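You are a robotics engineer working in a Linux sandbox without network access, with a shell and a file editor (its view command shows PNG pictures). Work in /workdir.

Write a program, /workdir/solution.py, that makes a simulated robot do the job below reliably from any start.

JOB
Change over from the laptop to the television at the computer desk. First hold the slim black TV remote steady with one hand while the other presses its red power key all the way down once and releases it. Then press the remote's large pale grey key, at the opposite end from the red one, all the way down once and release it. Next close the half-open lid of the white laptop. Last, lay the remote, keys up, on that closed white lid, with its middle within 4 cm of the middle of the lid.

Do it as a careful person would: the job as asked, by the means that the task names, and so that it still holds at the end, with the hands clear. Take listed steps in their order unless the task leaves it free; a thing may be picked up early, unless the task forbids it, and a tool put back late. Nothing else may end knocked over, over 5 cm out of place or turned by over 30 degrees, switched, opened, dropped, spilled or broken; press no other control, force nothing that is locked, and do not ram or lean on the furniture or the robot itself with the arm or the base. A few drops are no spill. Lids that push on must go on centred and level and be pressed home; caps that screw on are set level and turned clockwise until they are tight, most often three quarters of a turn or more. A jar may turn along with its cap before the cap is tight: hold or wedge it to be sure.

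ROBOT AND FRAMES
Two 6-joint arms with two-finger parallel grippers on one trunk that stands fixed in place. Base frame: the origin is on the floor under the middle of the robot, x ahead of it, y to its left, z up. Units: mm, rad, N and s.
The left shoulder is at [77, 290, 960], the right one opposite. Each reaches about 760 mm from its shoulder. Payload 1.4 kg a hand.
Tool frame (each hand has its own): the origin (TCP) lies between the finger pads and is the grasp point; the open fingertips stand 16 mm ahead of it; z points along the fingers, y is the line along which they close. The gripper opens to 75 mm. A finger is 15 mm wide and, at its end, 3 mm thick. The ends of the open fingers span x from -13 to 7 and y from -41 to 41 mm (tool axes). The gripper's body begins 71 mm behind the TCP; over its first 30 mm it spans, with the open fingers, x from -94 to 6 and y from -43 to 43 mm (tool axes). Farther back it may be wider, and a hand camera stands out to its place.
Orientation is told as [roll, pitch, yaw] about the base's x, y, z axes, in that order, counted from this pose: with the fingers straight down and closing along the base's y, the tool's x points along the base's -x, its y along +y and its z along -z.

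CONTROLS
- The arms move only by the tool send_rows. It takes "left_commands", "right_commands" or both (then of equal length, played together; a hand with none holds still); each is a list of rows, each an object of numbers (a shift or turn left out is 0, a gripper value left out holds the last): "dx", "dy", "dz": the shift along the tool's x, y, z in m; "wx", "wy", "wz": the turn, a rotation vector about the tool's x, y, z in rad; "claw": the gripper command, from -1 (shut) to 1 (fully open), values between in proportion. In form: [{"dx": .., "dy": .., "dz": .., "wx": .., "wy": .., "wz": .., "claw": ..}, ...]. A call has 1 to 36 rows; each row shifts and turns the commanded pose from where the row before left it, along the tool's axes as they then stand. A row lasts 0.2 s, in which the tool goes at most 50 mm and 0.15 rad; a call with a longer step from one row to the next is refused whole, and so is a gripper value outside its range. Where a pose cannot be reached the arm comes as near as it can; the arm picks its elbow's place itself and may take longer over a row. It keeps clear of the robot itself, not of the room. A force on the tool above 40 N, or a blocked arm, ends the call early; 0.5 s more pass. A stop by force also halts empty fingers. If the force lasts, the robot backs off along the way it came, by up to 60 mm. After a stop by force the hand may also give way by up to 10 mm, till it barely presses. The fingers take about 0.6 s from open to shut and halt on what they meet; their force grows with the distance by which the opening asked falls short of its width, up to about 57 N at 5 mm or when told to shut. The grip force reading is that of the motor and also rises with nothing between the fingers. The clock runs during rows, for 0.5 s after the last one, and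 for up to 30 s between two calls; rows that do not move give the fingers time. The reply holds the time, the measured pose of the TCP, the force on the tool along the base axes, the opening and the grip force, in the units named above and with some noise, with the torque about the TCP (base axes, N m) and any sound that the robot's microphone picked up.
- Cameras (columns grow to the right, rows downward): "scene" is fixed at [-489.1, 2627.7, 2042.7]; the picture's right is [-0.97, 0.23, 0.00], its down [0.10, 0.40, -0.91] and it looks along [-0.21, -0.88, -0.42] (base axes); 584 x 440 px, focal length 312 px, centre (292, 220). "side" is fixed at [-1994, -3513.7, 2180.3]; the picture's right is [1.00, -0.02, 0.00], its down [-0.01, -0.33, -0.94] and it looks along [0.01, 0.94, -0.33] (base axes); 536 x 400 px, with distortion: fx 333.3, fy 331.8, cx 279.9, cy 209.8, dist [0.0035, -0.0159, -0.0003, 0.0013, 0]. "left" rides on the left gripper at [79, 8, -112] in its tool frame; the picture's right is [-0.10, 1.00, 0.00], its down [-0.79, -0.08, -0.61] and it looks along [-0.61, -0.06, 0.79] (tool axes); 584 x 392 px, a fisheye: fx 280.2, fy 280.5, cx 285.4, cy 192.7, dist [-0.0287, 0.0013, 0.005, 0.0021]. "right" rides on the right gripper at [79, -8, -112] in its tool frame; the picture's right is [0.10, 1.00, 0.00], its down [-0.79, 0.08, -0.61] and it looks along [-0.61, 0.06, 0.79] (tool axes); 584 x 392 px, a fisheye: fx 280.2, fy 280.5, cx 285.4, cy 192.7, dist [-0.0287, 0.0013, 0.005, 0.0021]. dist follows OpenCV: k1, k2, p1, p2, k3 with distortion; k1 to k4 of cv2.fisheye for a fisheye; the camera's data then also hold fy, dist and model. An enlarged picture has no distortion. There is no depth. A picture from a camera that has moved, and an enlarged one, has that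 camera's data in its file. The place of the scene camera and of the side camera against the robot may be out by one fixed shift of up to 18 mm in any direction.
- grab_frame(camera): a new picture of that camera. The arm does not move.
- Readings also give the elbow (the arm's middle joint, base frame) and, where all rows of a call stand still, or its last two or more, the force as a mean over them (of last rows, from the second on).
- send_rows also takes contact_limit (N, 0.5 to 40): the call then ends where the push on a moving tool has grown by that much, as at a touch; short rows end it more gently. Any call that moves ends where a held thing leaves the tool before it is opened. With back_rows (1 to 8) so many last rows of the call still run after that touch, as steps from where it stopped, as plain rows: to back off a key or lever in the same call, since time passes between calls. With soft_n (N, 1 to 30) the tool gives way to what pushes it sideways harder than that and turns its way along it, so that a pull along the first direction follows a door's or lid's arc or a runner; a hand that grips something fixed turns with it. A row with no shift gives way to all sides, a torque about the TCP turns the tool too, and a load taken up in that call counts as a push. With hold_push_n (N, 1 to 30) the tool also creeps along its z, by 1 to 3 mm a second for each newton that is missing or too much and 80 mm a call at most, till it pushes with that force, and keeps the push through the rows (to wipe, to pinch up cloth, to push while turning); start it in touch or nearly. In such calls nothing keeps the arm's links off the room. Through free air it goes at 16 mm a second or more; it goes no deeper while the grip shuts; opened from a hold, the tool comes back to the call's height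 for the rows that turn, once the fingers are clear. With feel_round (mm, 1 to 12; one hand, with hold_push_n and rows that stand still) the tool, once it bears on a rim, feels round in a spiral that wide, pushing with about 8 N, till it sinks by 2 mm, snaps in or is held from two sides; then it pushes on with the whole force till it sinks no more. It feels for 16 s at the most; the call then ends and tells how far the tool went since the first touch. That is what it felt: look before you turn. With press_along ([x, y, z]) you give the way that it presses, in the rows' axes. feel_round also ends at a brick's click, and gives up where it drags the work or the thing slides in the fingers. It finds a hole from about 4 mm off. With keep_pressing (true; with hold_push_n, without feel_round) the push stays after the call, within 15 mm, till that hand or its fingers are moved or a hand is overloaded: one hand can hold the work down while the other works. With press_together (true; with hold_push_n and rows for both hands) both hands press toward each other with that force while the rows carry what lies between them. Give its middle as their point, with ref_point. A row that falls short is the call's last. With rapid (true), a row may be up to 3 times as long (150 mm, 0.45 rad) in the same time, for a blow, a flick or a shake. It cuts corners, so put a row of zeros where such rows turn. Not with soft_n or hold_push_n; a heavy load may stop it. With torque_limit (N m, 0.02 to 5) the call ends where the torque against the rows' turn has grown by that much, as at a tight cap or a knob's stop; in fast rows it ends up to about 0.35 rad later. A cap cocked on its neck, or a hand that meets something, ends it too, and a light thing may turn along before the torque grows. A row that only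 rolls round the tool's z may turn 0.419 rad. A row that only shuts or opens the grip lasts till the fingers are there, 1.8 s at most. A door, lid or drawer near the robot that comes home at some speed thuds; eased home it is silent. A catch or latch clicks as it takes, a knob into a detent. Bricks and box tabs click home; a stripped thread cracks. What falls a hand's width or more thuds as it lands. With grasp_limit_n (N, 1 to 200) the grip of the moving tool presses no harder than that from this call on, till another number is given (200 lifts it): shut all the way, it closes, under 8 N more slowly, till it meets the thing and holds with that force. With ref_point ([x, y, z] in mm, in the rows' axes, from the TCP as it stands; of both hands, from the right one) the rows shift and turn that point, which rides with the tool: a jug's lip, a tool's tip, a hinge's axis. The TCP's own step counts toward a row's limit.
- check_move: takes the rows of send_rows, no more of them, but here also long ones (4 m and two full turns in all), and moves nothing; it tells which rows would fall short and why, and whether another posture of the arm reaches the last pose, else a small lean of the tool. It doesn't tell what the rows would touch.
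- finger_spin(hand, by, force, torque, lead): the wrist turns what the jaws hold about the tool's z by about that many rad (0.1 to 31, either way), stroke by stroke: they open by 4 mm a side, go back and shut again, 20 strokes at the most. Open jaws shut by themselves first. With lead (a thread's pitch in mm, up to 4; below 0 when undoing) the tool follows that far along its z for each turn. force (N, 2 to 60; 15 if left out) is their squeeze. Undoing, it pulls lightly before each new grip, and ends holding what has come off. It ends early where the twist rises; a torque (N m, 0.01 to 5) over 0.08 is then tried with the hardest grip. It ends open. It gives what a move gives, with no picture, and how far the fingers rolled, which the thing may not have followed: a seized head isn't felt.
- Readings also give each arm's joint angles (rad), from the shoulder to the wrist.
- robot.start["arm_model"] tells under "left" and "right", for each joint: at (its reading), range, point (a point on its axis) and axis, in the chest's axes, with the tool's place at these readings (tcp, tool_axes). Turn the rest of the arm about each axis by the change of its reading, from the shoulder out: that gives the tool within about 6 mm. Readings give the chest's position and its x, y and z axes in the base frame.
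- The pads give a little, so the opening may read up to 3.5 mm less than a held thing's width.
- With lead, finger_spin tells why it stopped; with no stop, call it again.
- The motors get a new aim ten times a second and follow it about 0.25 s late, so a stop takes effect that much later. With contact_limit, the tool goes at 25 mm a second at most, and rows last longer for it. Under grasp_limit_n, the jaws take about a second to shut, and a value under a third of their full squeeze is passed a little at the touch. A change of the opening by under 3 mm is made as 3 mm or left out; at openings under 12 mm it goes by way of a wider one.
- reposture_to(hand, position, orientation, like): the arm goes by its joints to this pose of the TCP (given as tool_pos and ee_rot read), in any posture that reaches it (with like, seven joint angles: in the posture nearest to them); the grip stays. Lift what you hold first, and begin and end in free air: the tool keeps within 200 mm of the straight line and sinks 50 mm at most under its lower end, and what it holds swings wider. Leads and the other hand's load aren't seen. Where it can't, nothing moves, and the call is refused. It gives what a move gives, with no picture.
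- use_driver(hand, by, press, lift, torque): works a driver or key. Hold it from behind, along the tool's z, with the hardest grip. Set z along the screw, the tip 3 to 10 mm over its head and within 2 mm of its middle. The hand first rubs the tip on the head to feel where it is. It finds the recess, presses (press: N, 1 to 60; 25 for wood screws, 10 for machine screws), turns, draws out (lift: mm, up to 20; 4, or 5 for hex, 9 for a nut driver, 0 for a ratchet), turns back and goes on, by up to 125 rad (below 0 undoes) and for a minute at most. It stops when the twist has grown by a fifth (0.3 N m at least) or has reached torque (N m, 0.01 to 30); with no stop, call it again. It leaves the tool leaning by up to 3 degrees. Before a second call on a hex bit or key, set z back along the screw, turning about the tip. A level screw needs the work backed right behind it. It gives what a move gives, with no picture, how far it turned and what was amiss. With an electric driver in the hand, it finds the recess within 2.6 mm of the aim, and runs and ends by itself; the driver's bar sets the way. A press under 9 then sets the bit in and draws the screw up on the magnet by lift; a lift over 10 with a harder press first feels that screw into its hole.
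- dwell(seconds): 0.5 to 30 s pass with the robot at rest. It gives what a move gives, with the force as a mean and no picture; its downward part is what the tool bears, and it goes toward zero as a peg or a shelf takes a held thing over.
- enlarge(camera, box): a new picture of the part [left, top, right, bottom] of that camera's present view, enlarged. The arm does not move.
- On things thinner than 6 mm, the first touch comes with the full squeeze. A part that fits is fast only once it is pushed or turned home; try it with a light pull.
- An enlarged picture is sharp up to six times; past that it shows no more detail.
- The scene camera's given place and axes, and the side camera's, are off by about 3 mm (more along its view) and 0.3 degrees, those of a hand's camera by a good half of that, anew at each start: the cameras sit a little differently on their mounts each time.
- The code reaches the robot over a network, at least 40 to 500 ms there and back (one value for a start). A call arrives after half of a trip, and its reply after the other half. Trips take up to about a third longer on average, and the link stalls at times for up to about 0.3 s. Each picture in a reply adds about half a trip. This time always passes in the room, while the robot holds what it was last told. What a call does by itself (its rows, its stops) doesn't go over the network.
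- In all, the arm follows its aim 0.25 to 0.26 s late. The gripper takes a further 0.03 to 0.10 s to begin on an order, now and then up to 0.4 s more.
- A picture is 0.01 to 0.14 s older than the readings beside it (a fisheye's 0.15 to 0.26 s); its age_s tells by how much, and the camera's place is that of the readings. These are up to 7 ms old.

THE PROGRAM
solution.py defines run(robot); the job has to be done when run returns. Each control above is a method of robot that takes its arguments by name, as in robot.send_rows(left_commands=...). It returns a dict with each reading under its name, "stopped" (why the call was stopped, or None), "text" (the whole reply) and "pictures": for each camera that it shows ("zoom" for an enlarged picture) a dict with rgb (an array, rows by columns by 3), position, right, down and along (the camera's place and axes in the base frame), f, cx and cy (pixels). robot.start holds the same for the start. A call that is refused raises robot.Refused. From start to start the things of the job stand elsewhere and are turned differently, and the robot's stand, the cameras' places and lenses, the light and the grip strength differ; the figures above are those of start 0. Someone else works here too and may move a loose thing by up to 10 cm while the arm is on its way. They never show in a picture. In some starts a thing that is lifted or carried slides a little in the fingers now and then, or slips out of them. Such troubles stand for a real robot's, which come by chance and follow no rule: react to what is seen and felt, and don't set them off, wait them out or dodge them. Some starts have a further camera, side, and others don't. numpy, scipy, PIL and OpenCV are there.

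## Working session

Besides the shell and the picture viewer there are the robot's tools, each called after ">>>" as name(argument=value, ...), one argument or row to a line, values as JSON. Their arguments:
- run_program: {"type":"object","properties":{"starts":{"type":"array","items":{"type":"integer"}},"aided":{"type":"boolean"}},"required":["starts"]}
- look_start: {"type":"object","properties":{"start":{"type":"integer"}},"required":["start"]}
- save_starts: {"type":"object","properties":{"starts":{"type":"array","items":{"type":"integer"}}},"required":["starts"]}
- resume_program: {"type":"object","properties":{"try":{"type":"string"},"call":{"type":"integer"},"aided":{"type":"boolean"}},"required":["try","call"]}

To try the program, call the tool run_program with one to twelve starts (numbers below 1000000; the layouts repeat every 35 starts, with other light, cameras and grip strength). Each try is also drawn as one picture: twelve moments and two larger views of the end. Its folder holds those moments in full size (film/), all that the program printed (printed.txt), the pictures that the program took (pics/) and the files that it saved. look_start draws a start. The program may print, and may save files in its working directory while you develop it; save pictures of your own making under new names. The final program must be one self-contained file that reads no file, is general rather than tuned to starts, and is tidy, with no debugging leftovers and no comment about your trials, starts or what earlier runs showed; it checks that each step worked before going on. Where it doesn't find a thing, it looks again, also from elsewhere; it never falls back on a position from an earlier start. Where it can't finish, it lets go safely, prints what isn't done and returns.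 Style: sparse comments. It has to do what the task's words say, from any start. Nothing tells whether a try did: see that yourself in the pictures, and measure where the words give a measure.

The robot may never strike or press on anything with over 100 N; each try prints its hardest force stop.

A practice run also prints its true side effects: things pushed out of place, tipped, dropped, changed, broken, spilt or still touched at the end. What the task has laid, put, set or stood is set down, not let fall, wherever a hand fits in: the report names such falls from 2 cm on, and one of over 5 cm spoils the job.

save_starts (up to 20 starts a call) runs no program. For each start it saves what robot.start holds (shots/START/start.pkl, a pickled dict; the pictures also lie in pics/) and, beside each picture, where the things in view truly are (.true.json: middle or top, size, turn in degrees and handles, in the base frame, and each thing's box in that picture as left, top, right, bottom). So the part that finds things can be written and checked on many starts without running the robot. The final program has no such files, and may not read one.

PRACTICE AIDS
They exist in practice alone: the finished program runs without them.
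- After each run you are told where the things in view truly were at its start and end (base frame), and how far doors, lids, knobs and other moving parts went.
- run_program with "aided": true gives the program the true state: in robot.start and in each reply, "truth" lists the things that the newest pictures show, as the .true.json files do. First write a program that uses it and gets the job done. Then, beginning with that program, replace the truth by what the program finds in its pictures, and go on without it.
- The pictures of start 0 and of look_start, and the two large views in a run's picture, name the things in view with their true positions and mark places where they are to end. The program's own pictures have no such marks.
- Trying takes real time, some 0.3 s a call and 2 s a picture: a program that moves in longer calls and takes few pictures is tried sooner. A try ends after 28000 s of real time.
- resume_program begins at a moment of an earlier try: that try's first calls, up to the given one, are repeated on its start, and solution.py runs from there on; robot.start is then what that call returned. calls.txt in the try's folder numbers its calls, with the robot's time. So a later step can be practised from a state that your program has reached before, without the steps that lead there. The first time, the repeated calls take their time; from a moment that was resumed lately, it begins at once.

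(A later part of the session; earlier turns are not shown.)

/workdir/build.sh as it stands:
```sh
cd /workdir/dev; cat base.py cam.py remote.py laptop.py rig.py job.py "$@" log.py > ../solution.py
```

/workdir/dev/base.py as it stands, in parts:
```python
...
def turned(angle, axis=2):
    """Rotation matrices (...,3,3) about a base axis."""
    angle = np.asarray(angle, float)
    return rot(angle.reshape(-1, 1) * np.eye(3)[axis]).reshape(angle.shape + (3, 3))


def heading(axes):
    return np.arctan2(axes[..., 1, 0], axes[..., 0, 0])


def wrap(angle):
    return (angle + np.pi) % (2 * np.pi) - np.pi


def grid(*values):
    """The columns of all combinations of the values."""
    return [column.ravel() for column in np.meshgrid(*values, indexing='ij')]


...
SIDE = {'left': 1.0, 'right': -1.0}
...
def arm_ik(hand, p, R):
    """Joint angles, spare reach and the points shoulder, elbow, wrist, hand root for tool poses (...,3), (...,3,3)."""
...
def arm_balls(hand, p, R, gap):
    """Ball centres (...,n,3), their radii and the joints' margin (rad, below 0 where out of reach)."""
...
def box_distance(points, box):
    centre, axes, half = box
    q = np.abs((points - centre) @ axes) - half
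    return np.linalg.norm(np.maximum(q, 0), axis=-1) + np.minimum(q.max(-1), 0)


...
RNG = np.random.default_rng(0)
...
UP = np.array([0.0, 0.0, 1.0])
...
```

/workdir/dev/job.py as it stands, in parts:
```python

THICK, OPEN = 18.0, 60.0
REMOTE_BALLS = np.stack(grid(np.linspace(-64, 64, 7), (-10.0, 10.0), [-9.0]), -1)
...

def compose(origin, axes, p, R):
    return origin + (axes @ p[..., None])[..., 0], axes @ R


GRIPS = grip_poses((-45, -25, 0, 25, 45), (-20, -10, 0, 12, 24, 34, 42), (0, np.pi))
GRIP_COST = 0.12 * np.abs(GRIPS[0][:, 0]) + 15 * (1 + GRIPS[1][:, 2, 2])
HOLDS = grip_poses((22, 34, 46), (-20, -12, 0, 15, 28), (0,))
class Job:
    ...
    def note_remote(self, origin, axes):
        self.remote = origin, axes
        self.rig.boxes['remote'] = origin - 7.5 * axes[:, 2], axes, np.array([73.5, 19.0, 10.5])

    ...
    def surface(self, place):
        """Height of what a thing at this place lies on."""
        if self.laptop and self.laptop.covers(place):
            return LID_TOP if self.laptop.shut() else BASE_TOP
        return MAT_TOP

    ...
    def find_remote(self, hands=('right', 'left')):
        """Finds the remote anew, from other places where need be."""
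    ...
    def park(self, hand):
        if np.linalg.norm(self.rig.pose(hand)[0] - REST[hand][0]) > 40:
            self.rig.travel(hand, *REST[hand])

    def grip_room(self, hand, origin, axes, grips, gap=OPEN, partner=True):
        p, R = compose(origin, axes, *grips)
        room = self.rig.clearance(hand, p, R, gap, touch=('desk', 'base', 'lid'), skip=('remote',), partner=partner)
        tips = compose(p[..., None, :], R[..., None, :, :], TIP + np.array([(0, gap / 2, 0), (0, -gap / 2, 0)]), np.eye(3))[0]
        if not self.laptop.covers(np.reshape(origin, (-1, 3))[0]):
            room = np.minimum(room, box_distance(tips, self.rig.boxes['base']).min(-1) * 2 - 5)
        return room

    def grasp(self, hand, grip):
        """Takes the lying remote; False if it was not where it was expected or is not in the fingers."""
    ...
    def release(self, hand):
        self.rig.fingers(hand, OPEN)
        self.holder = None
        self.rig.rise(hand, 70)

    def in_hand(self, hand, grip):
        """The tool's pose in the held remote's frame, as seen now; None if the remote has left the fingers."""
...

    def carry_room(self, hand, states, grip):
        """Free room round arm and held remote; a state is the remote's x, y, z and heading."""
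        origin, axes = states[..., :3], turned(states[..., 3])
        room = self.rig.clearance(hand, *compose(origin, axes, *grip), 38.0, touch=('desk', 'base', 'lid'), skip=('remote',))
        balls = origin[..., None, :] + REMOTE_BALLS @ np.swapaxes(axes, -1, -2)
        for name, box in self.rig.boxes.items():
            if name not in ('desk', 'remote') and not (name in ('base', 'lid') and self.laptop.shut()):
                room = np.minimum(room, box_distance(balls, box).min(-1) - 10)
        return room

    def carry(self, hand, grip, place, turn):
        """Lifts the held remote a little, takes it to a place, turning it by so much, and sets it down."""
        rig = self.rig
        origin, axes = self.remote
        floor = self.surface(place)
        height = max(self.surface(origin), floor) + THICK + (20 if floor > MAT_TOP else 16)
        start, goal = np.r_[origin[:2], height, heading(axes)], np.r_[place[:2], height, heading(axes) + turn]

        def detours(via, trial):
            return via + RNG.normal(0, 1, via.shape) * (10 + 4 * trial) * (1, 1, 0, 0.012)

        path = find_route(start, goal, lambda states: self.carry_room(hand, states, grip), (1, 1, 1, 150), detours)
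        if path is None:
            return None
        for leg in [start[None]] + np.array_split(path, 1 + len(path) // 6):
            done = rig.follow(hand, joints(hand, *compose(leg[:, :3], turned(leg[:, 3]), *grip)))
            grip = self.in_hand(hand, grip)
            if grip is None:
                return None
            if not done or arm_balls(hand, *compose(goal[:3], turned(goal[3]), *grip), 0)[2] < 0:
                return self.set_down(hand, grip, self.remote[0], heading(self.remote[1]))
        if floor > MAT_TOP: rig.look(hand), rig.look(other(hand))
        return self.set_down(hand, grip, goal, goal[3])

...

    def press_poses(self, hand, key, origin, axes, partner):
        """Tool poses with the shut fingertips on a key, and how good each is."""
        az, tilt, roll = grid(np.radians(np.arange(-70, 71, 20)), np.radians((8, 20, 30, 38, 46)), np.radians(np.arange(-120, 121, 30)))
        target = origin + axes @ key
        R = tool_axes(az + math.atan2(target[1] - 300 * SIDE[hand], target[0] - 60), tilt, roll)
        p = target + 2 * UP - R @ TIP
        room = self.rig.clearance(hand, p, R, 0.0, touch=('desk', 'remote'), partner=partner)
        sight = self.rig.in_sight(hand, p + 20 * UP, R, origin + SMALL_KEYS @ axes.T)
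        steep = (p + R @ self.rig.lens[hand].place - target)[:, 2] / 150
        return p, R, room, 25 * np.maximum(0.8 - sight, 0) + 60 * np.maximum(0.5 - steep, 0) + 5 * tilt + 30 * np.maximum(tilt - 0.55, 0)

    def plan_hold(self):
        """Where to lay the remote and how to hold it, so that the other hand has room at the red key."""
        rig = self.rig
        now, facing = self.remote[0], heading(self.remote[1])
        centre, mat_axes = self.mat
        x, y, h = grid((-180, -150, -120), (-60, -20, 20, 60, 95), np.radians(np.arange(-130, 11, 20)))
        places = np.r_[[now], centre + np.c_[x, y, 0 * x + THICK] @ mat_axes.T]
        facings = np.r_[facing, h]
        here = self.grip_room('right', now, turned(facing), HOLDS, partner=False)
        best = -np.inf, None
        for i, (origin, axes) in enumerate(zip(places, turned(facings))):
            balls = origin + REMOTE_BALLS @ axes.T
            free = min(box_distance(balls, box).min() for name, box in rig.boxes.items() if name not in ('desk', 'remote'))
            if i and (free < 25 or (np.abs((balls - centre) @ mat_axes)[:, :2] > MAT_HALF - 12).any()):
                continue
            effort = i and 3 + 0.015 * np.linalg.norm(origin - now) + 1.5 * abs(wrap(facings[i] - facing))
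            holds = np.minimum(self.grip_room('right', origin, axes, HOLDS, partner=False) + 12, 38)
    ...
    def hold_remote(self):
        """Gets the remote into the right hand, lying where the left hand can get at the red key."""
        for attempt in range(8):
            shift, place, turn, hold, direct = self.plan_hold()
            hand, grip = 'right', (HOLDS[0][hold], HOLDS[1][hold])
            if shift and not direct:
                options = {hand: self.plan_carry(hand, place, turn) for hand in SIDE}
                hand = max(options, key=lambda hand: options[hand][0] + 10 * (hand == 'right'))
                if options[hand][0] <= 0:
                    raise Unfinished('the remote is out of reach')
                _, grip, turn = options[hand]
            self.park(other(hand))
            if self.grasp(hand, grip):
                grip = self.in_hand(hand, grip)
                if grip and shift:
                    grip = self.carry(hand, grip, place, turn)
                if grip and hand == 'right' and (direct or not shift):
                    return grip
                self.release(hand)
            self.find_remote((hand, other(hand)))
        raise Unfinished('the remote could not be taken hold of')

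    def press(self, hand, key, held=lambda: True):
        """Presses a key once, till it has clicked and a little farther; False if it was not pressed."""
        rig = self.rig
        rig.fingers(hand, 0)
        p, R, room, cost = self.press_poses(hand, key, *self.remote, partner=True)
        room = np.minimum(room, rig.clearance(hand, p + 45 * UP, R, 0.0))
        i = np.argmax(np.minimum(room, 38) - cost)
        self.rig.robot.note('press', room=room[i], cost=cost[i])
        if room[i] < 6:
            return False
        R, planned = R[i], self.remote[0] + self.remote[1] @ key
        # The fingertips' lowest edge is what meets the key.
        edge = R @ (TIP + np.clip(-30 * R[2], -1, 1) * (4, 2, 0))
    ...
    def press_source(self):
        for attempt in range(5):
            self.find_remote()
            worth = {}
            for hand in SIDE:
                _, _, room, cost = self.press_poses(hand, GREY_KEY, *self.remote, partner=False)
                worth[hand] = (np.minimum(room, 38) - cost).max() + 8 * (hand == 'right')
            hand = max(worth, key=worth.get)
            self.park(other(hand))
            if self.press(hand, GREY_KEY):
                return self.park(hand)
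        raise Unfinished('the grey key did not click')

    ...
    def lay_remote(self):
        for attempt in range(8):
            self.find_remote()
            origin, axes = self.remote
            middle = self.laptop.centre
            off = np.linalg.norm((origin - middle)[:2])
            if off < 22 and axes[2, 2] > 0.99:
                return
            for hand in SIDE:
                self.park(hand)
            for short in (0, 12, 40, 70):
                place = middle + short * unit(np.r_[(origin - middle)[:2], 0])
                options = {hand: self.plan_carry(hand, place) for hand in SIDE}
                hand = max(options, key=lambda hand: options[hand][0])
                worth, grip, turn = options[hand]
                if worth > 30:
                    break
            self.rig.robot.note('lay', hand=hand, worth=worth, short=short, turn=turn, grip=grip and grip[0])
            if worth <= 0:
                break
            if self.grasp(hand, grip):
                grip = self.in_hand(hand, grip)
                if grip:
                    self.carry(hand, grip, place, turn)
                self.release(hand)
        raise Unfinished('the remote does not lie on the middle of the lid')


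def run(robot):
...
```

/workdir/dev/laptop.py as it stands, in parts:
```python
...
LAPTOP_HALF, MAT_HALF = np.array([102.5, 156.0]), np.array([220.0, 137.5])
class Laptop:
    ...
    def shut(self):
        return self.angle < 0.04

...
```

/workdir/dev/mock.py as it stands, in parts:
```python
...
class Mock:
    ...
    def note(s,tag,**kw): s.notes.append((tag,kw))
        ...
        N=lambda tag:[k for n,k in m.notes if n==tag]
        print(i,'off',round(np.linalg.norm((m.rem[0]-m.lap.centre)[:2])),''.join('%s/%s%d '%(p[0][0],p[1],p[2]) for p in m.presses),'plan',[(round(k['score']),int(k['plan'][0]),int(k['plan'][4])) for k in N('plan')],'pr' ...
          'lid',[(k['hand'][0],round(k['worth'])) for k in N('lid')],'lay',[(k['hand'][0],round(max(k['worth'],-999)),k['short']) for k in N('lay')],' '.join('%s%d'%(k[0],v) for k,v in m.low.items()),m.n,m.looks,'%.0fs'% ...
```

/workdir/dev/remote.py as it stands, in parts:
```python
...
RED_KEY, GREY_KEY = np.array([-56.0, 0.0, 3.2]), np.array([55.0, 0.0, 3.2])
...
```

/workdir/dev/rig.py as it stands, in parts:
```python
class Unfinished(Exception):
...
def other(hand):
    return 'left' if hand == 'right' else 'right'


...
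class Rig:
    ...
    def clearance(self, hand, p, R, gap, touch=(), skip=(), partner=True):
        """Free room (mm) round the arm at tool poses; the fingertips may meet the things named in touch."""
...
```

```bash
cd /workdir && cat > tmp/a.py <<'E'
import sys;sys.argv=['x']
exec(open('/workdir/dev/mock.py').read().split("if __name__")[0])
pc=Job.plan_carry
def f(self,hand,place,wanted=None):
    r=pc(self,hand,place,wanted);print(hand,self.remote[0],round(np.degrees(heading(self.remote[1]))),'->',place,np.degrees(wanted).round(),'worth',round(r[0],1),r[1] and r[1][0],r[2] and np.degrees(r[2]).round());return r
Job.plan_carry=f
c=Job.carry
def g(self,*a):
    r=c(self,*a);print(' carry',r is not None,self.remote[0]);return r
Job.carry=g
m=Mock(9);run(m)
E
python3 tmp/a.py | head -14
```

```text
left [ 611. -117.  760.] -54 -> [ 570.2 -100.1  760. ] -36.0 worth 44.8 [-55.7   0.    1.1] -24.0
right [ 611. -117.  760.] -54 -> [ 570.2 -100.1  760. ] -36.0 worth -inf None None
 carry True [ 570.4 -100.2  760. ]
left [ 570.4 -100.2  760. ] -78 -> [ 570.2 -100.1  760. ] -12.0 worth 47.3 [-35.7   0.    1.1] 0.0
right [ 570.4 -100.2  760. ] -78 -> [ 570.2 -100.1  760. ] -12.0 worth -inf None None
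 carry True [ 570.2 -100.1  760. ]
left [ 570.2 -100.1  760. ] -78 -> [ 570.2 -100.1  760. ] -12.0 worth 47.3 [-35.7   0.    1.1] 0.0
right [ 570.2 -100.1  760. ] -78 -> [ 570.2 -100.1  760. ] -12.0 worth -inf None None
 carry True [ 570.2 -100.1  760. ]
left [ 570.2 -100.1  760. ] -78 -> [ 570.2 -100.1  760. ] -12.0 worth 47.3 [-35.7   0.    1.1] 0.0
right [ 570.2 -100.1  760. ] -78 -> [ 570.2 -100.1  760. ] -12.0 worth -inf None None
 carry True [ 570.2 -100.1  760. ]
left [ 570.2 -100.1  760. ] -78 -> [ 570.2 -100.1  760. ] -12.0 worth 47.3 [-35.7   0.    1.1] 0.0
right [ 570.2 -100.1  760. ] -78 -> [ 570.2 -100.1  760. ] -12.0 worth -inf None None
```

```bash
cd /workdir && python3 - <<'E'
s=open('dev/job.py').read()
s=s.replace("def grip_room(self, hand, origin, axes, grips, gap=OPEN, partner=True):","def grip_room(self, hand, origin, axes, grips, gap=OPEN):")
s=s.replace("skip=('remote',), partner=partner)","skip=('remote',), partner=False)")
s=s.replace("HOLDS, partner=False)","HOLDS)")
s=s.replace("""            for hand in SIDE:
                self.park(hand)
            for short""","""            for short""")
s=s.replace("""                break
            if self.grasp(hand, grip):""","""                break
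            self.park(other(hand))
            if self.grasp(hand, grip):""")
open('dev/job.py','w').write(s)
E
python3 dev/mock.py 0 9 10 4 | cut -c1-200; bash build.sh aided.py
```

```text
Not done: press the red key, press the grey key, close the lid, lay the remote on the lid (the remote could not be taken hold of).
9 off 299  plan [(28, 1, 0), (29, 1, 0), (29, 1, 0), (29, 1, 0), (29, 1, 0), (29, 1, 0), (29, 1, 0), (29, 1, 0)] pr [] lid [] lay [] m92 b159 a251 j2 w131 l25 r33 112 61 8s
10 off 0 r/l1 g/r0  plan [(26, 1, 0), (37, 0, 1)] pr [39, 45] lid [('l', 32)] lay [('l', 58, 0)] m69 b117 a38 j6 w117 l15 r74 90 32 4s
4 off 0 r/l1 g/r0  plan [(28, 1, 0), (36, 0, 1)] pr [43, 47] lid [('l', 33)] lay [('l', 55, 0)] m34 b95 a38 j9 w113 l19 r48 92 31 5s
```

```bash
cd /workdir && python3 tmp/a.py | head -6; cat > tmp/b.py <<'E'
import sys;sys.argv=['x']
exec(open('/workdir/dev/mock.py').read().split("if __name__")[0])
m=Mock(9);j=Job(m);j.survey()
for o,f in (([611,-117,760.],-54),([570,-100,760.],-78),([570,-100,760.],-90),([540,-150,760.],-78)):
    o=np.array(o);A=turned(np.radians(f));p,R=compose(o,A,*GRIPS)
    q,sp,_=arm_ik('right',p,R)
    r=j.grip_room('right',o,A,GRIPS);i=r.argmax();print(o,f,r.max(),np.degrees(q[i]),sp[i],'holds',j.grip_room('right',o,A,HOLDS).max())
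E
python3 tmp/b.py
```

```text
left [ 611. -117.  760.] -54 -> [ 570.2 -100.1  760. ] -36.0 worth 44.8 [-55.7   0.    1.1] -24.0
right [ 611. -117.  760.] -54 -> [ 570.2 -100.1  760. ] -36.0 worth -inf None None
 carry True [ 570.4 -100.2  760. ]
left [ 570.4 -100.2  760. ] -78 -> [ 570.2 -100.1  760. ] -12.0 worth 47.3 [-35.7   0.    1.1] 0.0
right [ 570.4 -100.2  760. ] -78 -> [ 570.2 -100.1  760. ] -12.0 worth -inf None None
 carry True [ 570.2 -100.1  760. ]
[ 611. -117.  760.] -54 -100.0 [13.  88.4 13.8 85.9 18.4 65.7] -75.37230117960769 holds -100.0
[ 570. -100.  760.] -78 -12.948664961163558 [ 16.8  86.9  13.8  75.   41.8 -83.6] -1.2948664961163558 holds -55.64048498529701
[ 570. -100.  760.] -90 57.64529596270188 [ 14.8  70.1  45.7  54.4  32.7 -72.3] 19.953136212461573 holds 52.96175965397674
[ 540. -150.  760.] -78 73.75292873575268 [ 23.   66.3  50.9  60.4  11.8 -78.8] 26.915179965454115 holds 73.93787466729009
```

```bash
cd /workdir && python3 - <<'E'
s=open('dev/job.py').read()
a=s.index("    def plan_hold(");b=s.index("    def press(self")
s=s[:a]+'''    def hold_worths(self, origin, axes, least):
        """For each hold of the right hand on a remote lying so, the room that both hands have at the red key."""
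        holds = np.minimum(self.grip_room('right', origin, axes, HOLDS) + 12, 38)
        if holds.max() <= least:
            return holds
        lying = self.remote
        self.note_remote(origin, axes)
        p, R, room, cost = self.press_poses('left', RED_KEY, partner=False)
        self.note_remote(*lying)
        top = np.argsort(cost - np.minimum(room, 38))[:40]
        theirs, their_radii, _ = arm_balls('right', *compose(origin, axes, *HOLDS), WIDTH)
        for lift in (0, 40):
            ours, radii, _ = arm_balls('left', p[top] + lift * UP, R[top], 0.0)
            gaps = cdist(ours.reshape(-1, 3), theirs.reshape(-1, 3)).reshape(*ours.shape[:2], *theirs.shape[:2])
            holds = np.minimum(holds, ((gaps - their_radii).min(-1) - radii[:, None]).min(1))
        return (np.minimum(holds, room[top, None]) - cost[top, None]).max(0)

    def plan_hold(self, whim):
        """Hand, grip, and where to move the remote first (or None), so that the red key can be pressed."""
        now, facing = self.remote[0], heading(self.remote[1])
        centre, mat_axes = self.mat
        worths = self.hold_worths(now, turned(facing), 0)
        best, plan = max(worths.max(), 0), ('right', pick(HOLDS, worths.argmax()), None, True)
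        direct = self.grip_room('right', now, turned(facing), HOLDS) >= 12
        x, y, facings = grid((-180, -150, -120), (-60, -20, 20, 60, 95), np.radians(np.arange(-130, 11, 20)))
        for place, axes in zip(centre + np.c_[x, y, 0 * x + THICK] @ mat_axes.T, turned(facings)):
            balls = place + REMOTE_BALLS @ axes.T
            if self.free_round(balls).min() < 25 or (np.abs((balls - centre) @ mat_axes)[:, :2] > MAT_HALF - 12).any():
                continue
            turn = wrap(heading(axes) - facing)
            effort = 3 + 0.015 * np.linalg.norm(place - now) + 1.5 * abs(turn) + whim * RNG.uniform()
            worths = self.hold_worths(place, axes, best + effort) - effort - 4 * ~direct
            worth, hold = worths.max(), worths.argmax()
            if worth <= best:
                continue
            if direct[hold]:
                best, plan = worth, ('right', pick(HOLDS, hold), (place, turn), True)
                continue
            ease, hand, grip, reached = self.plan_carry(place, turn)
            worth -= 0.3 * max(40 - ease, 0) + 12 * (abs(reached - turn) > 0.1)
            if ease > 0 and worth > best:
                best, plan = worth, (hand, grip, (place, reached), False)
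        if best <= 0:
            raise Unfinished('there is no room for both hands at the remote')
        self.rig.robot.note('plan', score=best, plan=plan)
        return plan

    def plan_carry(self, place, wanted=None):
        """Worth, hand, grip and turn of the best way to take the remote to a place."""
        origin, facing = self.remote[0], heading(self.remote[1])
        goal = np.r_[place[:2], self.surface(place) + THICK]
        turns = (wanted or 0.0) + np.radians(np.arange(-180, 181, 12.0))
        effort = np.abs(turns) if wanted is None else 10 * np.sqrt(np.abs(turns - wanted))
        best = 0.0, None, None, 0.0
        for hand in SIDE:
            worth = np.minimum(self.grip_room(hand, origin, turned(facing), GRIPS), 30)
            usable = np.flatnonzero(worth > 0)
            if not len(usable):
                continue
            grips = pick(GRIPS, usable)
            worth = np.minimum(worth[usable], self.grip_room(hand, goal, turned(facing + turns)[:, None], grips))
            for t in (0.25, 0.5, 0.75, 1.0):
                p, R = compose(origin + t * (goal - origin) + 30 * UP, turned(facing + t * turns)[:, None], *grips)
                worth = np.where(arm_balls(hand, p, R, WIDTH)[2] > 0.05, worth, 0)
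            worth = np.where(worth > 0, worth + 30 - GRIP_COST[usable] - effort[:, None], 0)
            i, j = np.unravel_index(worth.argmax(), worth.shape)
            if worth[i, j] > best[0]:
                best = worth[i, j], hand, pick(grips, j), turns[i]
        return best

    def hold_remote(self):
        """Gets the remote into the right hand, lying where the left hand can get at the red key."""
        for attempt in range(10):
            hand, grip, shift, keep = self.plan_hold(whim=max(attempt - 2, 0))
            self.park(other(hand))
            if self.grasp(hand, grip):
                grip = self.in_hand(hand, grip)
                if grip and shift:
                    grip = self.carry(hand, grip, *shift)
                if grip and keep:
                    return
                self.release(hand)
            self.find_remote((hand, other(hand)))
        raise Unfinished('the remote could not be taken hold of')

'''+s[b:]
s=s.replace('''    def press_poses(self, hand, key, origin, axes, partner):
        """Tool poses with the shut fingertips on a key, and how good each is."""
''','''    def press_poses(self, hand, key, partner):
        """Tool poses with the shut fingertips on a key, and how good each is."""
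        origin, axes = self.remote
''')
s=s.replace("self.press_poses(hand, key, *self.remote, partner=True)","self.press_poses(hand, key, partner=True)")
s=s.replace("self.press_poses(hand, GREY_KEY, *self.remote, partner=False)","self.press_poses(hand, GREY_KEY, partner=False)")
s=s.replace("THICK, OPEN = 18.0, 60.0","THICK, WIDTH, OPEN = 18.0, 38.0, 60.0")
s=s.replace('''def compose(''','''def pick(poses, index):
    return poses[0][index], poses[1][index]


def compose(''')
a=s.index("    def carry_room(");b=s.index("    def carry(self")
s=s[:a]+'''    def free_round(self, balls):
        """Distance of points to what stands higher than the remote lies."""
        low = ('desk', 'remote', 'base', 'lid') if self.laptop.shut() else ('desk', 'remote')
        return np.min([box_distance(balls, box) for name, box in self.rig.boxes.items() if name not in low], axis=0)

    def carry_room(self, hand, states, grip):
        """Free room round arm and held remote; a state is the remote's x, y, z and heading."""
        origin, axes = states[..., :3], turned(states[..., 3])
        room = self.rig.clearance(hand, *compose(origin, axes, *grip), WIDTH, touch=('desk', 'base', 'lid'), skip=('remote',))
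        return np.minimum(room, self.free_round(origin[..., None, :] + REMOTE_BALLS @ np.swapaxes(axes, -1, -2)).min(-1) - 10)

'''+s[b:]
s=s.replace('''                options = {hand: self.plan_carry(hand, place) for hand in SIDE}
                hand = max(options, key=lambda hand: options[hand][0])
                worth, grip, turn = options[hand]
''','''                worth, hand, grip, turn = self.plan_carry(place)
''')
open('dev/job.py','w').write(s)
s=open('dev/mock.py').read()
s=s.replace("int(k['plan'][0]),int(k['plan'][4]))","k['plan'][0][0],int(bool(k['plan'][2])),int(k['plan'][3]))").replace("(k['hand'][0],round(max","((k['hand'] or '-')[0],round(max")
s=s.replace("[(round(k['score']),k['plan'][0][0],int(bool(k['plan'][2])),int(k['plan'][3])) for k in N('plan')]","' '.join('%d%s%d%d'%(k['score'],k['plan'][0][0],bool(k['plan'][2]),k['plan'][3]) for k in N('plan'))")
open('dev/mock.py','w').write(s)
E
cat > dev/mockall.sh <<'E'
cd /workdir; timeout 570 python3 dev/mock.py $1 $(seq 0 2 34) > tmp/m0.txt 2>&1 & cd /workdir; timeout 570 python3 dev/mock.py $1 $(seq 1 2 34) > tmp/m1.txt 2>&1; wait; cat tmp/m0.txt tmp/m1.txt > tmp/mall.txt
E
bash dev/mockall.sh 0; sed 's/ pr .*lay/ lay/' tmp/mall.txt | cut -c1-150 | awk '{print}' | grep -E "Not|Err|^(1|8|9|10|12|22|26|14) "; bash build.sh aided.py
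```

```text
8 off 0 r/l1 g/r0  plan 20r11 lay [('l', 60, 0)] m6 b29 a16 j8 w6 l23 r49 83 26 4s
10 off 0 r/l1 g/r0  plan 25r10 36r01 lay [('l', 56, 0)] m30 b88 a37 j0 w117 l15 r63 91 31 4s
12 off 0 r/l1 g/r0  plan 23r10 35r01 lay [('r', 49, 0)] m70 b103 a34 j0 w133 l26 r49 96 32 3s
14 off 0 r/l1 g/r0  plan 19l10 29r01 lay [('l', 56, 0)] m19 b58 a41 j4 w25 l19 r41 95 33 5s
22 off 0 r/l1 g/r0  plan 20r10 28r01 lay [('l', 60, 0)] m39 b48 a27 j9 w7 l28 r40 93 31 6s
26 off 0 r/l1 g/r0  plan 21r10 28r01 lay [('l', 59, 0)] m39 b49 a27 j9 w8 l24 r65 90 30 5s
1 off 0 r/l1 g/r0  plan 19l10 28r01 lay [('l', 60, 0)] m29 b37 a24 j3 w8 l16 r37 97 31 8s
9 off 0 r/l1 g/r0  plan 27l10 36r01 lay [('l', 45, 0)] m92 b159 a43 j2 w131 l18 r33 91 30 3s
```

>>> run_program(
  starts=[1,3,6,8,9,14,20,22,27,33],
  aided=true,
)

```text
start 1: the program ran to its end; ended at 251 s after 151 calls; force stops 0; side effects: none; picture: runs/018_start1/film.png
truly, at the start (base frame, mm): tv remote middle [341.0, -153.0, 751.0], turned 80.0 degrees; tv remote power key middle [286.0, -143.0, 760.0], slid to -0.0 (shut 0.0, open 2.0); tv remote source key middle [395.0, -163.0, 760.0], slid to -0.0 (shut 0.0, open 2.0); white laptop lid middle [518.0, 124.0, 823.0], turned to 44.7 degrees (shut 0.0, open 110.0); white laptop middle [497.0, 101.0, 745.0], turned -33.0 degrees; black bottle cap middle [422.0, -269.0, 981.0], turned -45.0 degrees; clear sports bottle middle [422.0, -269.0, 856.0], turned -45.0 degrees; grey mouse pad middle [306.0, -218.0, 741.0], turned -47.0 degrees; computer mouse middle [269.0, -269.0, 760.0], turned -45.0 degrees; monitor power key middle [537.0, -301.0, 806.0], slid to -0.0 (shut 0.0, open 2.0); black charger middle [497.0, -298.0, 756.0],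 turned -35.0 degrees; small grey cup middle [492.0, -421.0, 765.0], turned -45.0 degrees; tied charging lead middle [591.0, -308.0, 751.0], turned 41.0 degrees; monitor middle [740.0, -120.0, 943.0], turned -133.0 degrees
truly, at the end (base frame, mm): tv remote middle [500.0, 93.0, 765.0], turned 40.0 degrees; tv remote power key middle [464.0, 136.0, 775.0], slid to -0.0 (shut 0.0, open 2.0); tv remote source key middle [535.0, 51.0, 775.0], slid to -0.0 (shut 0.0, open 2.0); white laptop lid middle [501.0, 99.0, 754.0], turned to -0.0 degrees (shut 0.0, open 110.0); white laptop middle [497.0, 101.0, 745.0], turned -33.0 degrees; black bottle cap middle [422.0, -268.0, 981.0], turned -45.0 degrees; clear sports bottle middle [422.0, -268.0, 856.0], turned -45.0 degrees; computer mouse middle [269.0, -269.0, 760.0], turned -45.0 degrees; grey mouse pad middle [306.0, -218.0, 741.0], turned -47.0 degrees; monitor power key middle [537.0, -301.0, 806.0], slid to -0.0 (shut 0.0, open 2.0); black charger middle [496.0, -298.0, 756.0], turned -35.0 degrees; small grey cup middle [492.0, -421.0, 765.0], turned -45.0 degrees; crumpled tissue middle [290.0, -597.0, 746.0], its own corners [[189.0, -529.0, 744.0], [252.0, -709.0, 740.0], [393.0, -662.0, 742.0], [328.0, -484.0, 750.0]], 97% lying open
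truly, parts that move: tv remote power key slides from 0 (shut) to 2 (open) mm: -0 at the start, -0 to 2 on the way, -0 at the end; tv remote source key slides from 0 (shut) to 2 (open) mm: -0 at the start, -0 to 2 on the way, -0 at the end; white laptop lid turns from 0 (shut) to 110 (open) degrees: 44.7 at the start, -0 to 44.7 on the way, -0 at the end; monitor power key slides from 0 (shut) to 2 (open) mm: -0 at the start, -0 to -0 on the way, -0 at the end

start 3: the program ran to its end; ended at 271 s after 173 calls; force stops 0; side effects: none; picture: runs/018_start3/film.png
truly, at the start (base frame, mm): tv remote middle [562.0, -156.0, 751.0], turned 102.0 degrees; badge press middle [-3980.0, -210.0, 895.0], turned 90.0 degrees; white laptop lid middle [598.0, 75.0, 823.0], turned to 44.7 degrees (shut 0.0, open 110.0); white laptop middle [579.0, 99.0, 745.0], turned -131.0 degrees
truly, at the end (base frame, mm): tv remote middle [523.0, -164.0, 751.0], turned 20.0 degrees; badge press middle [-3980.0, -210.0, 895.0], turned 90.0 degrees; tv remote power key middle [505.0, -111.0, 760.0], slid to -0.0 (shut 0.0, open 2.0); tv remote source key middle [542.0, -215.0, 760.0], slid to -0.0 (shut 0.0, open 2.0); white laptop lid middle [576.0, 95.0, 754.0], turned to -0.0 degrees (shut 0.0, open 110.0); white laptop middle [579.0, 99.0, 745.0], turned -131.0 degrees; earbud case middle [560.0, 390.0, 760.0], turned -70.0 degrees
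truly, parts that move: white laptop lid turns from 0 (shut) to 110 (open) degrees: 44.7 at the start, -0 to 44.7 on the way, -0 at the end; tv remote power key slides from 0 (shut) to 2 (open) mm: -0 at the start, -0 to 2 on the way, -0 at the end; tv remote source key slides from 0 (shut) to 2 (open) mm: -0 at the start, -0 to 2 on the way, -0 at the end
Not done: lay the remote on the lid (the remote does not lie on the middle of the lid).

start 6: the program ran to its end; ended at 291 s after 181 calls; force stops 0; side effects: none; picture: runs/018_start6/film.png
truly, at the start (base frame, mm): tv remote middle [588.0, -196.0, 751.0], turned 94.0 degrees; badge press middle [-4030.0, -260.0, 895.0], turned 90.0 degrees; white laptop lid middle [493.0, 77.0, 823.0], turned to 44.7 degrees (shut 0.0, open 110.0); white laptop middle [520.0, 62.0, 745.0], turned 69.0 degrees; earbud case middle [510.0, 340.0, 760.0], turned -70.0 degrees
truly, at the end (base frame, mm): tv remote middle [430.0, -272.0, 751.0], turned -2.0 degrees; badge press middle [-4030.0, -260.0, 895.0], turned 90.0 degrees; tv remote power key middle [432.0, -216.0, 760.0], slid to -0.0 (shut 0.0, open 2.0); tv remote source key middle [428.0, -327.0, 760.0], slid to -0.0 (shut 0.0, open 2.0); white laptop lid middle [521.0, 67.0, 754.0], turned to -0.0 degrees (shut 0.0, open 110.0); white laptop middle [520.0, 62.0, 745.0], turned 69.0 degrees; earbud case middle [510.0, 340.0, 760.0], turned -70.0 degrees; cracker middle [564.0, 350.0, 765.0], turned -74.0 degrees; cracker middle [564.0, 350.0, 757.0], turned -76.0 degrees; cracker middle [564.0, 350.0, 748.0], turned -78.0 degrees; cracker tray middle [563.0, 355.0, 752.0], turned -78.0 degrees; cracker middle [539.0, 467.0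, 754.0], turned -78.0 degrees
truly, parts that move: white laptop lid turns from 0 (shut) to 110 (open) degrees: 44.7 at the start, -0 to 44.7 on the way, -0 at the end; tv remote power key slides from 0 (shut) to 2 (open) mm: -0 at the start, -0 to 2 on the way, -0 at the end; tv remote source key slides from 0 (shut) to 2 (open) mm: -0 at the start, -0 to 2 on the way, -0 at the end; monitor power key slides from 0 (shut) to 2 (open) mm: -0 at the start, -0 to -0 on the way, -0 at the end
Not done: lay the remote on the lid (the remote does not lie on the middle of the lid).

start 8: the program ran to its end; ended at 201 s after 125 calls; force stops 0; side effects: none; picture: runs/018_start8/film.png
truly, at the start (base frame, mm): tv remote middle [296.0, -87.0, 751.0], turned 18.0 degrees; badge press middle [-2964.0, 3089.0, 895.0], turned 45.0 degrees; tv remote power key middle [279.0, -34.0, 760.0], slid to -0.0 (shut 0.0, open 2.0); tv remote source key middle [313.0, -139.0, 760.0], slid to -0.0 (shut 0.0, open 2.0); white laptop lid middle [483.0, 159.0, 823.0], turned to 44.7 degrees (shut 0.0, open 110.0); white laptop middle [498.0, 132.0, 745.0], turned 39.0 degrees; black bottle cap middle [422.0, -269.0, 981.0], turned -45.0 degrees; clear sports bottle middle [422.0, -269.0, 856.0], turned -45.0 degrees; grey mouse pad middle [306.0, -218.0, 741.0], turned -47.0 degrees; computer mouse middle [269.0, -269.0, 760.0], turned -45.0 degrees; black charger middle [497.0, -298.0, 756.0], turned -35.0 degrees; monitor power key middle [537.0, -301.0, 806.0], slid to -0.0 (shut 0.0, open 2.0)
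truly, at the end (base frame, mm): tv remote middle [497.0, 120.0, 765.0], turned 20.0 degrees; badge press middle [-2964.0, 3089.0, 895.0], turned 45.0 degrees; tv remote power key middle [478.0, 172.0, 775.0], slid to -0.0 (shut 0.0, open 2.0); tv remote source key middle [517.0, 68.0, 775.0], slid to -0.0 (shut 0.0, open 2.0); white laptop lid middle [502.0, 136.0, 754.0], turned to -0.0 degrees (shut 0.0, open 110.0); white laptop middle [498.0, 132.0, 745.0], turned 39.0 degrees; black bottle cap middle [422.0, -268.0, 981.0], turned -45.0 degrees; clear sports bottle middle [422.0, -268.0, 856.0], turned -45.0 degrees; computer mouse middle [269.0, -268.0, 760.0], turned -45.0 degrees; grey mouse pad middle [306.0, -218.0, 741.0], turned -47.0 degrees; monitor power key middle [537.0, -301.0, 806.0], slid to -0.0 (shut 0.0, open 2.0); black charger middle [497.0, -298.0, 756.0], turned -35.0 degrees; small grey cup middle [492.0, -421.0, 765.0], turned -45.0 degrees; crumpled tissue middle [290.0, -597.0, 746.0], its own corners [[189.0, -529.0, 744.0], [252.0, -709.0, 740.0], [393.0, -662.0, 742.0], [328.0, -484.0, 750.0]], 97% lying open
truly, parts that move: tv remote power key slides from 0 (shut) to 2 (open) mm: -0 at the start, -0 to 2 on the way, -0 at the end; tv remote source key slides from 0 (shut) to 2 (open) mm: -0 at the start, -0 to 2 on the way, -0 at the end; white laptop lid turns from 0 (shut) to 110 (open) degrees: 44.7 at the start, -0 to 44.7 on the way, -0 at the end; monitor power key slides from 0 (shut) to 2 (open) mm: -0 at the start, -0 to -0 on the way, -0 at the end

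start 9: the program ran to its end; ended at 110 s after 95 calls; force stops 0; side effects: none; picture: runs/018_start9/film.png
truly, at the start (base frame, mm): tv remote middle [611.0, -117.0, 751.0], turned 36.0 degrees; badge press middle [-3930.0, -60.0, 895.0], turned 90.0 degrees; white laptop lid middle [613.0, 227.0, 823.0], turned to 44.7 degrees (shut 0.0, open 110.0); white laptop middle [612.0, 196.0, 745.0], turned 7.0 degrees
truly, at the end (base frame, mm): tv remote middle [611.0, -117.0, 751.0], turned 36.0 degrees; badge press middle [-3930.0, -60.0, 895.0], turned 90.0 degrees; tv remote power key middle [578.0, -71.0, 760.0], slid to -0.0 (shut 0.0, open 2.0); tv remote source key middle [643.0, -162.0, 760.0], slid to -0.0 (shut 0.0, open 2.0); white laptop lid middle [613.0, 227.0, 823.0], turned to 44.7 degrees (shut 0.0, open 110.0); white laptop middle [612.0, 196.0, 745.0], turned 7.0 degrees
truly, parts that move: white laptop lid turns from 0 (shut) to 110 (open) degrees: 44.7 at the start, 44.7 to 44.7 on the way, 44.7 at the end; tv remote power key slides from 0 (shut) to 2 (open) mm: -0 at the start, -0 to -0 on the way, -0 at the end; tv remote source key slides from 0 (shut) to 2 (open) mm: -0 at the start, -0 to -0 on the way, -0 at the end
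Not done: press the red key, press the grey key, close the lid, lay the remote on the lid (the remote could not be taken hold of).

start 14: the program ran to its end; ended at 216 s after 141 calls; force stops 0; side effects: none; picture: runs/018_start14/film.png
truly, at the start (base frame, mm): tv remote middle [381.0, -207.0, 751.0], turned 72.0 degrees; badge press middle [-2893.0, 3018.0, 895.0], turned 45.0 degrees; tv remote power key middle [328.0, -189.0, 760.0], slid to -0.0 (shut 0.0, open 2.0); tv remote source key middle [433.0, -224.0, 760.0], slid to -0.0 (shut 0.0, open 2.0); white laptop lid middle [573.0, 13.0, 823.0], turned to 44.7 degrees (shut 0.0, open 110.0); white laptop middle [593.0, 36.0, 745.0], turned 148.0 degrees; black bottle cap middle [492.0, -339.0, 981.0], turned -45.0 degrees; grey mouse pad middle [377.0, -289.0, 741.0], turned -47.0 degrees; computer mouse middle [340.0, -339.0, 760.0], turned -45.0 degrees; clear sports bottle middle [492.0, -339.0, 856.0], turned -45.0 degrees; black charger middle [567.0, -369.0, 756.0], turned -35.0 degrees
truly, at the end (base frame, mm): tv remote middle [599.0, 30.0, 765.0], turned 24.0 degrees; badge press middle [-2893.0, 3018.0, 895.0], turned 45.0 degrees; tv remote power key middle [576.0, 81.0, 775.0], slid to -0.0 (shut 0.0, open 2.0); tv remote source key middle [621.0, -20.0, 775.0], slid to -0.0 (shut 0.0, open 2.0); white laptop lid middle [589.0, 39.0, 754.0], turned to -0.0 degrees (shut 0.0, open 110.0); white laptop middle [593.0, 36.0, 745.0], turned 148.0 degrees; black bottle cap middle [493.0, -339.0, 981.0], turned -45.0 degrees; clear sports bottle middle [493.0, -339.0, 856.0], turned -45.0 degrees; computer mouse middle [340.0, -339.0, 760.0], turned -45.0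 degrees; grey mouse pad middle [378.0, -289.0, 741.0], turned -48.0 degrees; monitor power key middle [608.0, -371.0, 806.0], slid to -0.0 (shut 0.0, open 2.0); black charger middle [568.0, -369.0, 756.0], turned -35.0 degrees
truly, parts that move: tv remote power key slides from 0 (shut) to 2 (open) mm: -0 at the start, -0 to 2 on the way, -0 at the end; tv remote source key slides from 0 (shut) to 2 (open) mm: -0 at the start, -0 to 2 on the way, -0 at the end; white laptop lid turns from 0 (shut) to 110 (open) degrees: 44.7 at the start, -0 to 44.7 on the way, -0 at the end; monitor power key slides from 0 (shut) to 2 (open) mm: -0 at the start, -0 to -0 on the way, -0 at the end; black laptop power key slides from 0 (shut) to 2 (open) mm: -0 at the start, -0 to -0 on the way, -0 at the end

start 20: the program ran to its end; ended at 217 s after 119 calls; force stops 0; side effects: none; picture: runs/018_start20/film.png
truly, at the start (base frame, mm): tv remote middle [331.0, -143.0, 751.0], turned 74.0 degrees; badge press middle [-2893.0, 3018.0, 895.0], turned 45.0 degrees; tv remote power key middle [277.0, -127.0, 760.0], slid to -0.0 (shut 0.0, open 2.0); tv remote source key middle [384.0, -158.0, 760.0], slid to -0.0 (shut 0.0, open 2.0); white laptop lid middle [550.0, 11.0, 823.0], turned to 44.7 degrees (shut 0.0, open 110.0); white laptop middle [578.0, 24.0, 745.0], turned 124.0 degrees; black bottle cap middle [492.0, -339.0, 981.0], turned -45.0 degrees; grey mouse pad middle [377.0, -289.0, 741.0], turned -47.0 degrees; clear sports bottle middle [492.0, -339.0, 856.0], turned -45.0 degrees; computer mouse middle [340.0, -339.0, 760.0], turned -45.0 degrees; black charger middle [567.0, -369.0, 756.0], turned -35.0 degrees
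truly, at the end (base frame, mm): tv remote middle [579.0, 24.0, 765.0], turned 74.0 degrees; badge press middle [-2893.0, 3018.0, 895.0], turned 45.0 degrees; tv remote power key middle [526.0, 39.0, 775.0], slid to -0.0 (shut 0.0, open 2.0); tv remote source key middle [632.0, 9.0, 775.0], slid to -0.0 (shut 0.0, open 2.0); white laptop lid middle [575.0, 27.0, 754.0], turned to -0.0 degrees (shut 0.0, open 110.0); white laptop middle [578.0, 24.0, 745.0], turned 124.0 degrees; black bottle cap middle [492.0, -339.0, 981.0], turned -45.0 degrees; clear sports bottle middle [492.0, -339.0, 856.0], turned -45.0 degrees; computer mouse middle [340.0, -339.0, 760.0], turned -45.0 degrees; grey mouse pad middle [377.0, -289.0, 741.0], turned -47.0 degrees; monitor power key middle [608.0, -371.0, 806.0], slid to -0.0 (shut 0.0, open 2.0); black charger middle [567.0, -369.0, 756.0], turned -35.0 degrees
truly, parts that move: tv remote power key slides from 0 (shut) to 2 (open) mm: -0 at the start, -0 to 2 on the way, -0 at the end; tv remote source key slides from 0 (shut) to 2 (open) mm: -0 at the start, -0 to 2 on the way, -0 at the end; white laptop lid turns from 0 (shut) to 110 (open) degrees: 44.7 at the start, -0 to 44.7 on the way, -0 at the end; monitor power key slides from 0 (shut) to 2 (open) mm: -0 at the start, -0 to -0 on the way, -0 at the end

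start 22: the program ran to its end; ended at 226 s after 144 calls; force stops 0; side effects: none; picture: runs/018_start22/film.png
truly, at the start (base frame, mm): tv remote middle [301.0, -145.0, 751.0], turned 45.0 degrees; tv remote power key middle [261.0, -105.0, 760.0], slid to -0.0 (shut 0.0, open 2.0); tv remote source key middle [339.0, -184.0, 760.0], slid to -0.0 (shut 0.0, open 2.0); white laptop lid middle [490.0, 125.0, 823.0], turned to 44.7 degrees (shut 0.0, open 110.0); white laptop middle [465.0, 108.0, 745.0], turned -47.0 degrees; clear sports bottle middle [422.0, -269.0, 856.0], turned -45.0 degrees; grey mouse pad middle [306.0, -218.0, 741.0], turned -47.0 degrees; computer mouse middle [269.0, -269.0, 760.0], turned -45.0 degrees; black charger middle [497.0, -298.0, 756.0], turned -35.0 degrees; small grey cup middle [492.0, -421.0, 765.0], turned -45.0 degrees; tied charging lead middle [591.0, -308.0, 751.0], turned 41.0 degrees; monitor middle [740.0, -120.0, 943.0], turned -133.0 degrees
truly, at the end (base frame, mm): tv remote middle [463.0, 104.0, 765.0], turned 39.0 degrees; tv remote power key middle [429.0, 148.0, 775.0], slid to -0.0 (shut 0.0, open 2.0); tv remote source key middle [498.0, 61.0, 775.0], slid to -0.0 (shut 0.0, open 2.0); white laptop lid middle [468.0, 105.0, 754.0], turned to -0.0 degrees (shut 0.0, open 110.0); white laptop middle [465.0, 108.0, 745.0], turned -47.0 degrees; black bottle cap middle [422.0, -269.0, 981.0], turned -45.0 degrees; clear sports bottle middle [422.0, -269.0, 856.0], turned -45.0 degrees; computer mouse middle [269.0, -269.0, 760.0], turned -45.0 degrees; grey mouse pad middle [306.0, -219.0, 741.0], turned -47.0 degrees; monitor power key middle [537.0, -301.0, 806.0],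 slid to -0.0 (shut 0.0, open 2.0); black charger middle [497.0, -298.0, 756.0], turned -35.0 degrees; small grey cup middle [492.0, -421.0, 765.0], turned -45.0 degrees; crumpled tissue middle [290.0, -597.0, 746.0], its own corners [[189.0, -529.0, 744.0], [252.0, -709.0, 740.0], [393.0, -662.0, 742.0], [328.0, -484.0, 750.0]], 97% lying open
truly, parts that move: tv remote power key slides from 0 (shut) to 2 (open) mm: -0 at the start, -0 to 2 on the way, -0 at the end; tv remote source key slides from 0 (shut) to 2 (open) mm: -0 at the start, -0 to 2 on the way, -0 at the end; white laptop lid turns from 0 (shut) to 110 (open) degrees: 44.7 at the start, -0 to 44.7 on the way, -0 at the end; monitor power key slides from 0 (shut) to 2 (open) mm: -0 at the start, -0 to -0 on the way, -0 at the end

start 27: the program ran to its end; ended at 238 s after 139 calls; force stops 0; side effects: none; picture: runs/018_start27/film.png
truly, at the start (base frame, mm): tv remote middle [373.0, -114.0, 751.0], turned 47.0 degrees; badge press middle [-2893.0, 3018.0, 895.0], turned 45.0 degrees; tv remote power key middle [332.0, -75.0, 760.0], slid to -0.0 (shut 0.0, open 2.0); tv remote source key middle [413.0, -151.0, 760.0], slid to -0.0 (shut 0.0, open 2.0); white laptop lid middle [601.0, 56.0, 823.0], turned to 44.7 degrees (shut 0.0, open 110.0); white laptop middle [576.0, 38.0, 745.0], turned -46.0 degrees; black bottle cap middle [492.0, -339.0, 981.0], turned -45.0 degrees; computer mouse middle [340.0, -339.0, 760.0], turned -45.0 degrees; grey mouse pad middle [377.0, -289.0, 741.0], turned -47.0 degrees; clear sports bottle middle [492.0, -339.0, 856.0], turned -45.0 degrees; black charger middle [567.0, -369.0, 756.0], turned -35.0 degrees
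truly, at the end (base frame, mm): tv remote middle [570.0, 47.0, 765.0], turned 41.0 degrees; badge press middle [-2893.0, 3018.0, 895.0], turned 45.0 degrees; tv remote power key middle [533.0, 90.0, 775.0], slid to -0.0 (shut 0.0, open 2.0); tv remote source key middle [605.0, 6.0, 775.0], slid to -0.0 (shut 0.0, open 2.0); white laptop lid middle [579.0, 35.0, 754.0], turned to -0.0 degrees (shut 0.0, open 110.0); white laptop middle [576.0, 38.0, 745.0], turned -46.0 degrees; black bottle cap middle [493.0, -339.0, 981.0], turned -45.0 degrees; clear sports bottle middle [493.0, -339.0, 856.0], turned -45.0 degrees; computer mouse middle [340.0, -339.0, 760.0], turned -45.0 degrees; grey mouse pad middle [377.0, -289.0, 741.0], turned -48.0 degrees; monitor power key middle [608.0, -371.0, 806.0], slid to -0.0 (shut 0.0, open 2.0); black charger middle [568.0, -369.0, 756.0], turned -35.0 degrees; small grey cup middle [562.0, -491.0, 765.0], turned -45.0 degrees
truly, parts that move: tv remote power key slides from 0 (shut) to 2 (open) mm: -0 at the start, -0 to 2 on the way, -0 at the end; tv remote source key slides from 0 (shut) to 2 (open) mm: -0 at the start, -0 to 2 on the way, -0 at the end; white laptop lid turns from 0 (shut) to 110 (open) degrees: 44.7 at the start, -0 to 44.7 on the way, -0 at the end; monitor power key slides from 0 (shut) to 2 (open) mm: -0 at the start, -0 to -0 on the way, -0 at the end

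start 33: the program crashed; ended at 257 s after 157 calls; force stops 0; side effects: none; picture: runs/018_start33/film.png
truly, at the start (base frame, mm): tv remote middle [480.0, -212.0, 751.0], turned 27.0 degrees; badge press middle [-4080.0, -210.0, 895.0], turned 90.0 degrees; white laptop lid middle [531.0, 101.0, 823.0], turned to 44.7 degrees (shut 0.0, open 110.0); white laptop middle [501.0, 105.0, 745.0], turned -89.0 degrees; earbud case middle [460.0, 390.0, 760.0], turned -70.0 degrees; computer mouse middle [580.0, -300.0, 760.0], turned 0.0 degrees
truly, at the end (base frame, mm): tv remote middle [501.0, 92.0, 765.0], turned 89.0 degrees; badge press middle [-4080.0, -210.0, 895.0], turned 90.0 degrees; tv remote power key middle [445.0, 92.0, 775.0], slid to -0.0 (shut 0.0, open 2.0); tv remote source key middle [556.0, 91.0, 775.0], slid to -0.0 (shut 0.0, open 2.0); white laptop lid middle [502.0, 100.0, 754.0], turned to -0.0 degrees (shut 0.0, open 110.0); white laptop middle [501.0, 105.0, 745.0], turned -89.0 degrees; black vape middle [684.0, 322.0, 784.0], turned -10.0 degrees; earbud case middle [460.0, 390.0, 760.0], turned -70.0 degrees; cracker middle [514.0, 400.0, 765.0], turned -74.0 degrees; cracker middle [514.0, 400.0, 757.0], turned -76.0 degrees; cracker middle [514.0, 400.0, 748.0], turned -78.0 degrees; clear sports bottle middle [688.0, -192.0, 856.0], turned 0.0 degrees; cracker tray middle [513.0, 405.0, 752.0], turned -78.0 degrees; grey mouse pad middle [571.0, -238.0, 741.0], turned -2.0 degrees; monitor middle [809.0, 138.0, 943.0], turned -88.0 degrees; black charger middle [762.0, -160.0, 756.0], turned 10.0 degrees
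truly, parts that move: white laptop lid turns from 0 (shut) to 110 (open) degrees: 44.7 at the start, -0 to 44.7 on the way, -0 at the end; tv remote power key slides from 0 (shut) to 2 (open) mm: -0 at the start, -0 to 2 on the way, -0 at the end; tv remote source key slides from 0 (shut) to 2 (open) mm: -0 at the start, -0 to 2 on the way, -0 at the end; monitor power key slides from 0 (shut) to 2 (open) mm: -0 at the start, -0 to -0 on the way, -0 at the end
Traceback (most recent call last):
  File "solution.py", line 1049, in run
    _run(lg)
    ~~~~^^^^
  File "solution.py", line 991, in run
    job.park(hand)
    ~~~~~~~~^^^^^^
  File "solution.py", line 660, in park
    self.rig.travel(hand, *REST[hand])
    ~~~~~~~~~~~~~~~^^^^^^^^^^^^^^^^^^^
  File "solution.py", line 507, in travel
    raise Unfinished('the %s arm was stopped on its way' % hand)
<run_path>.Unfinished: the right arm was stopped on its way
```

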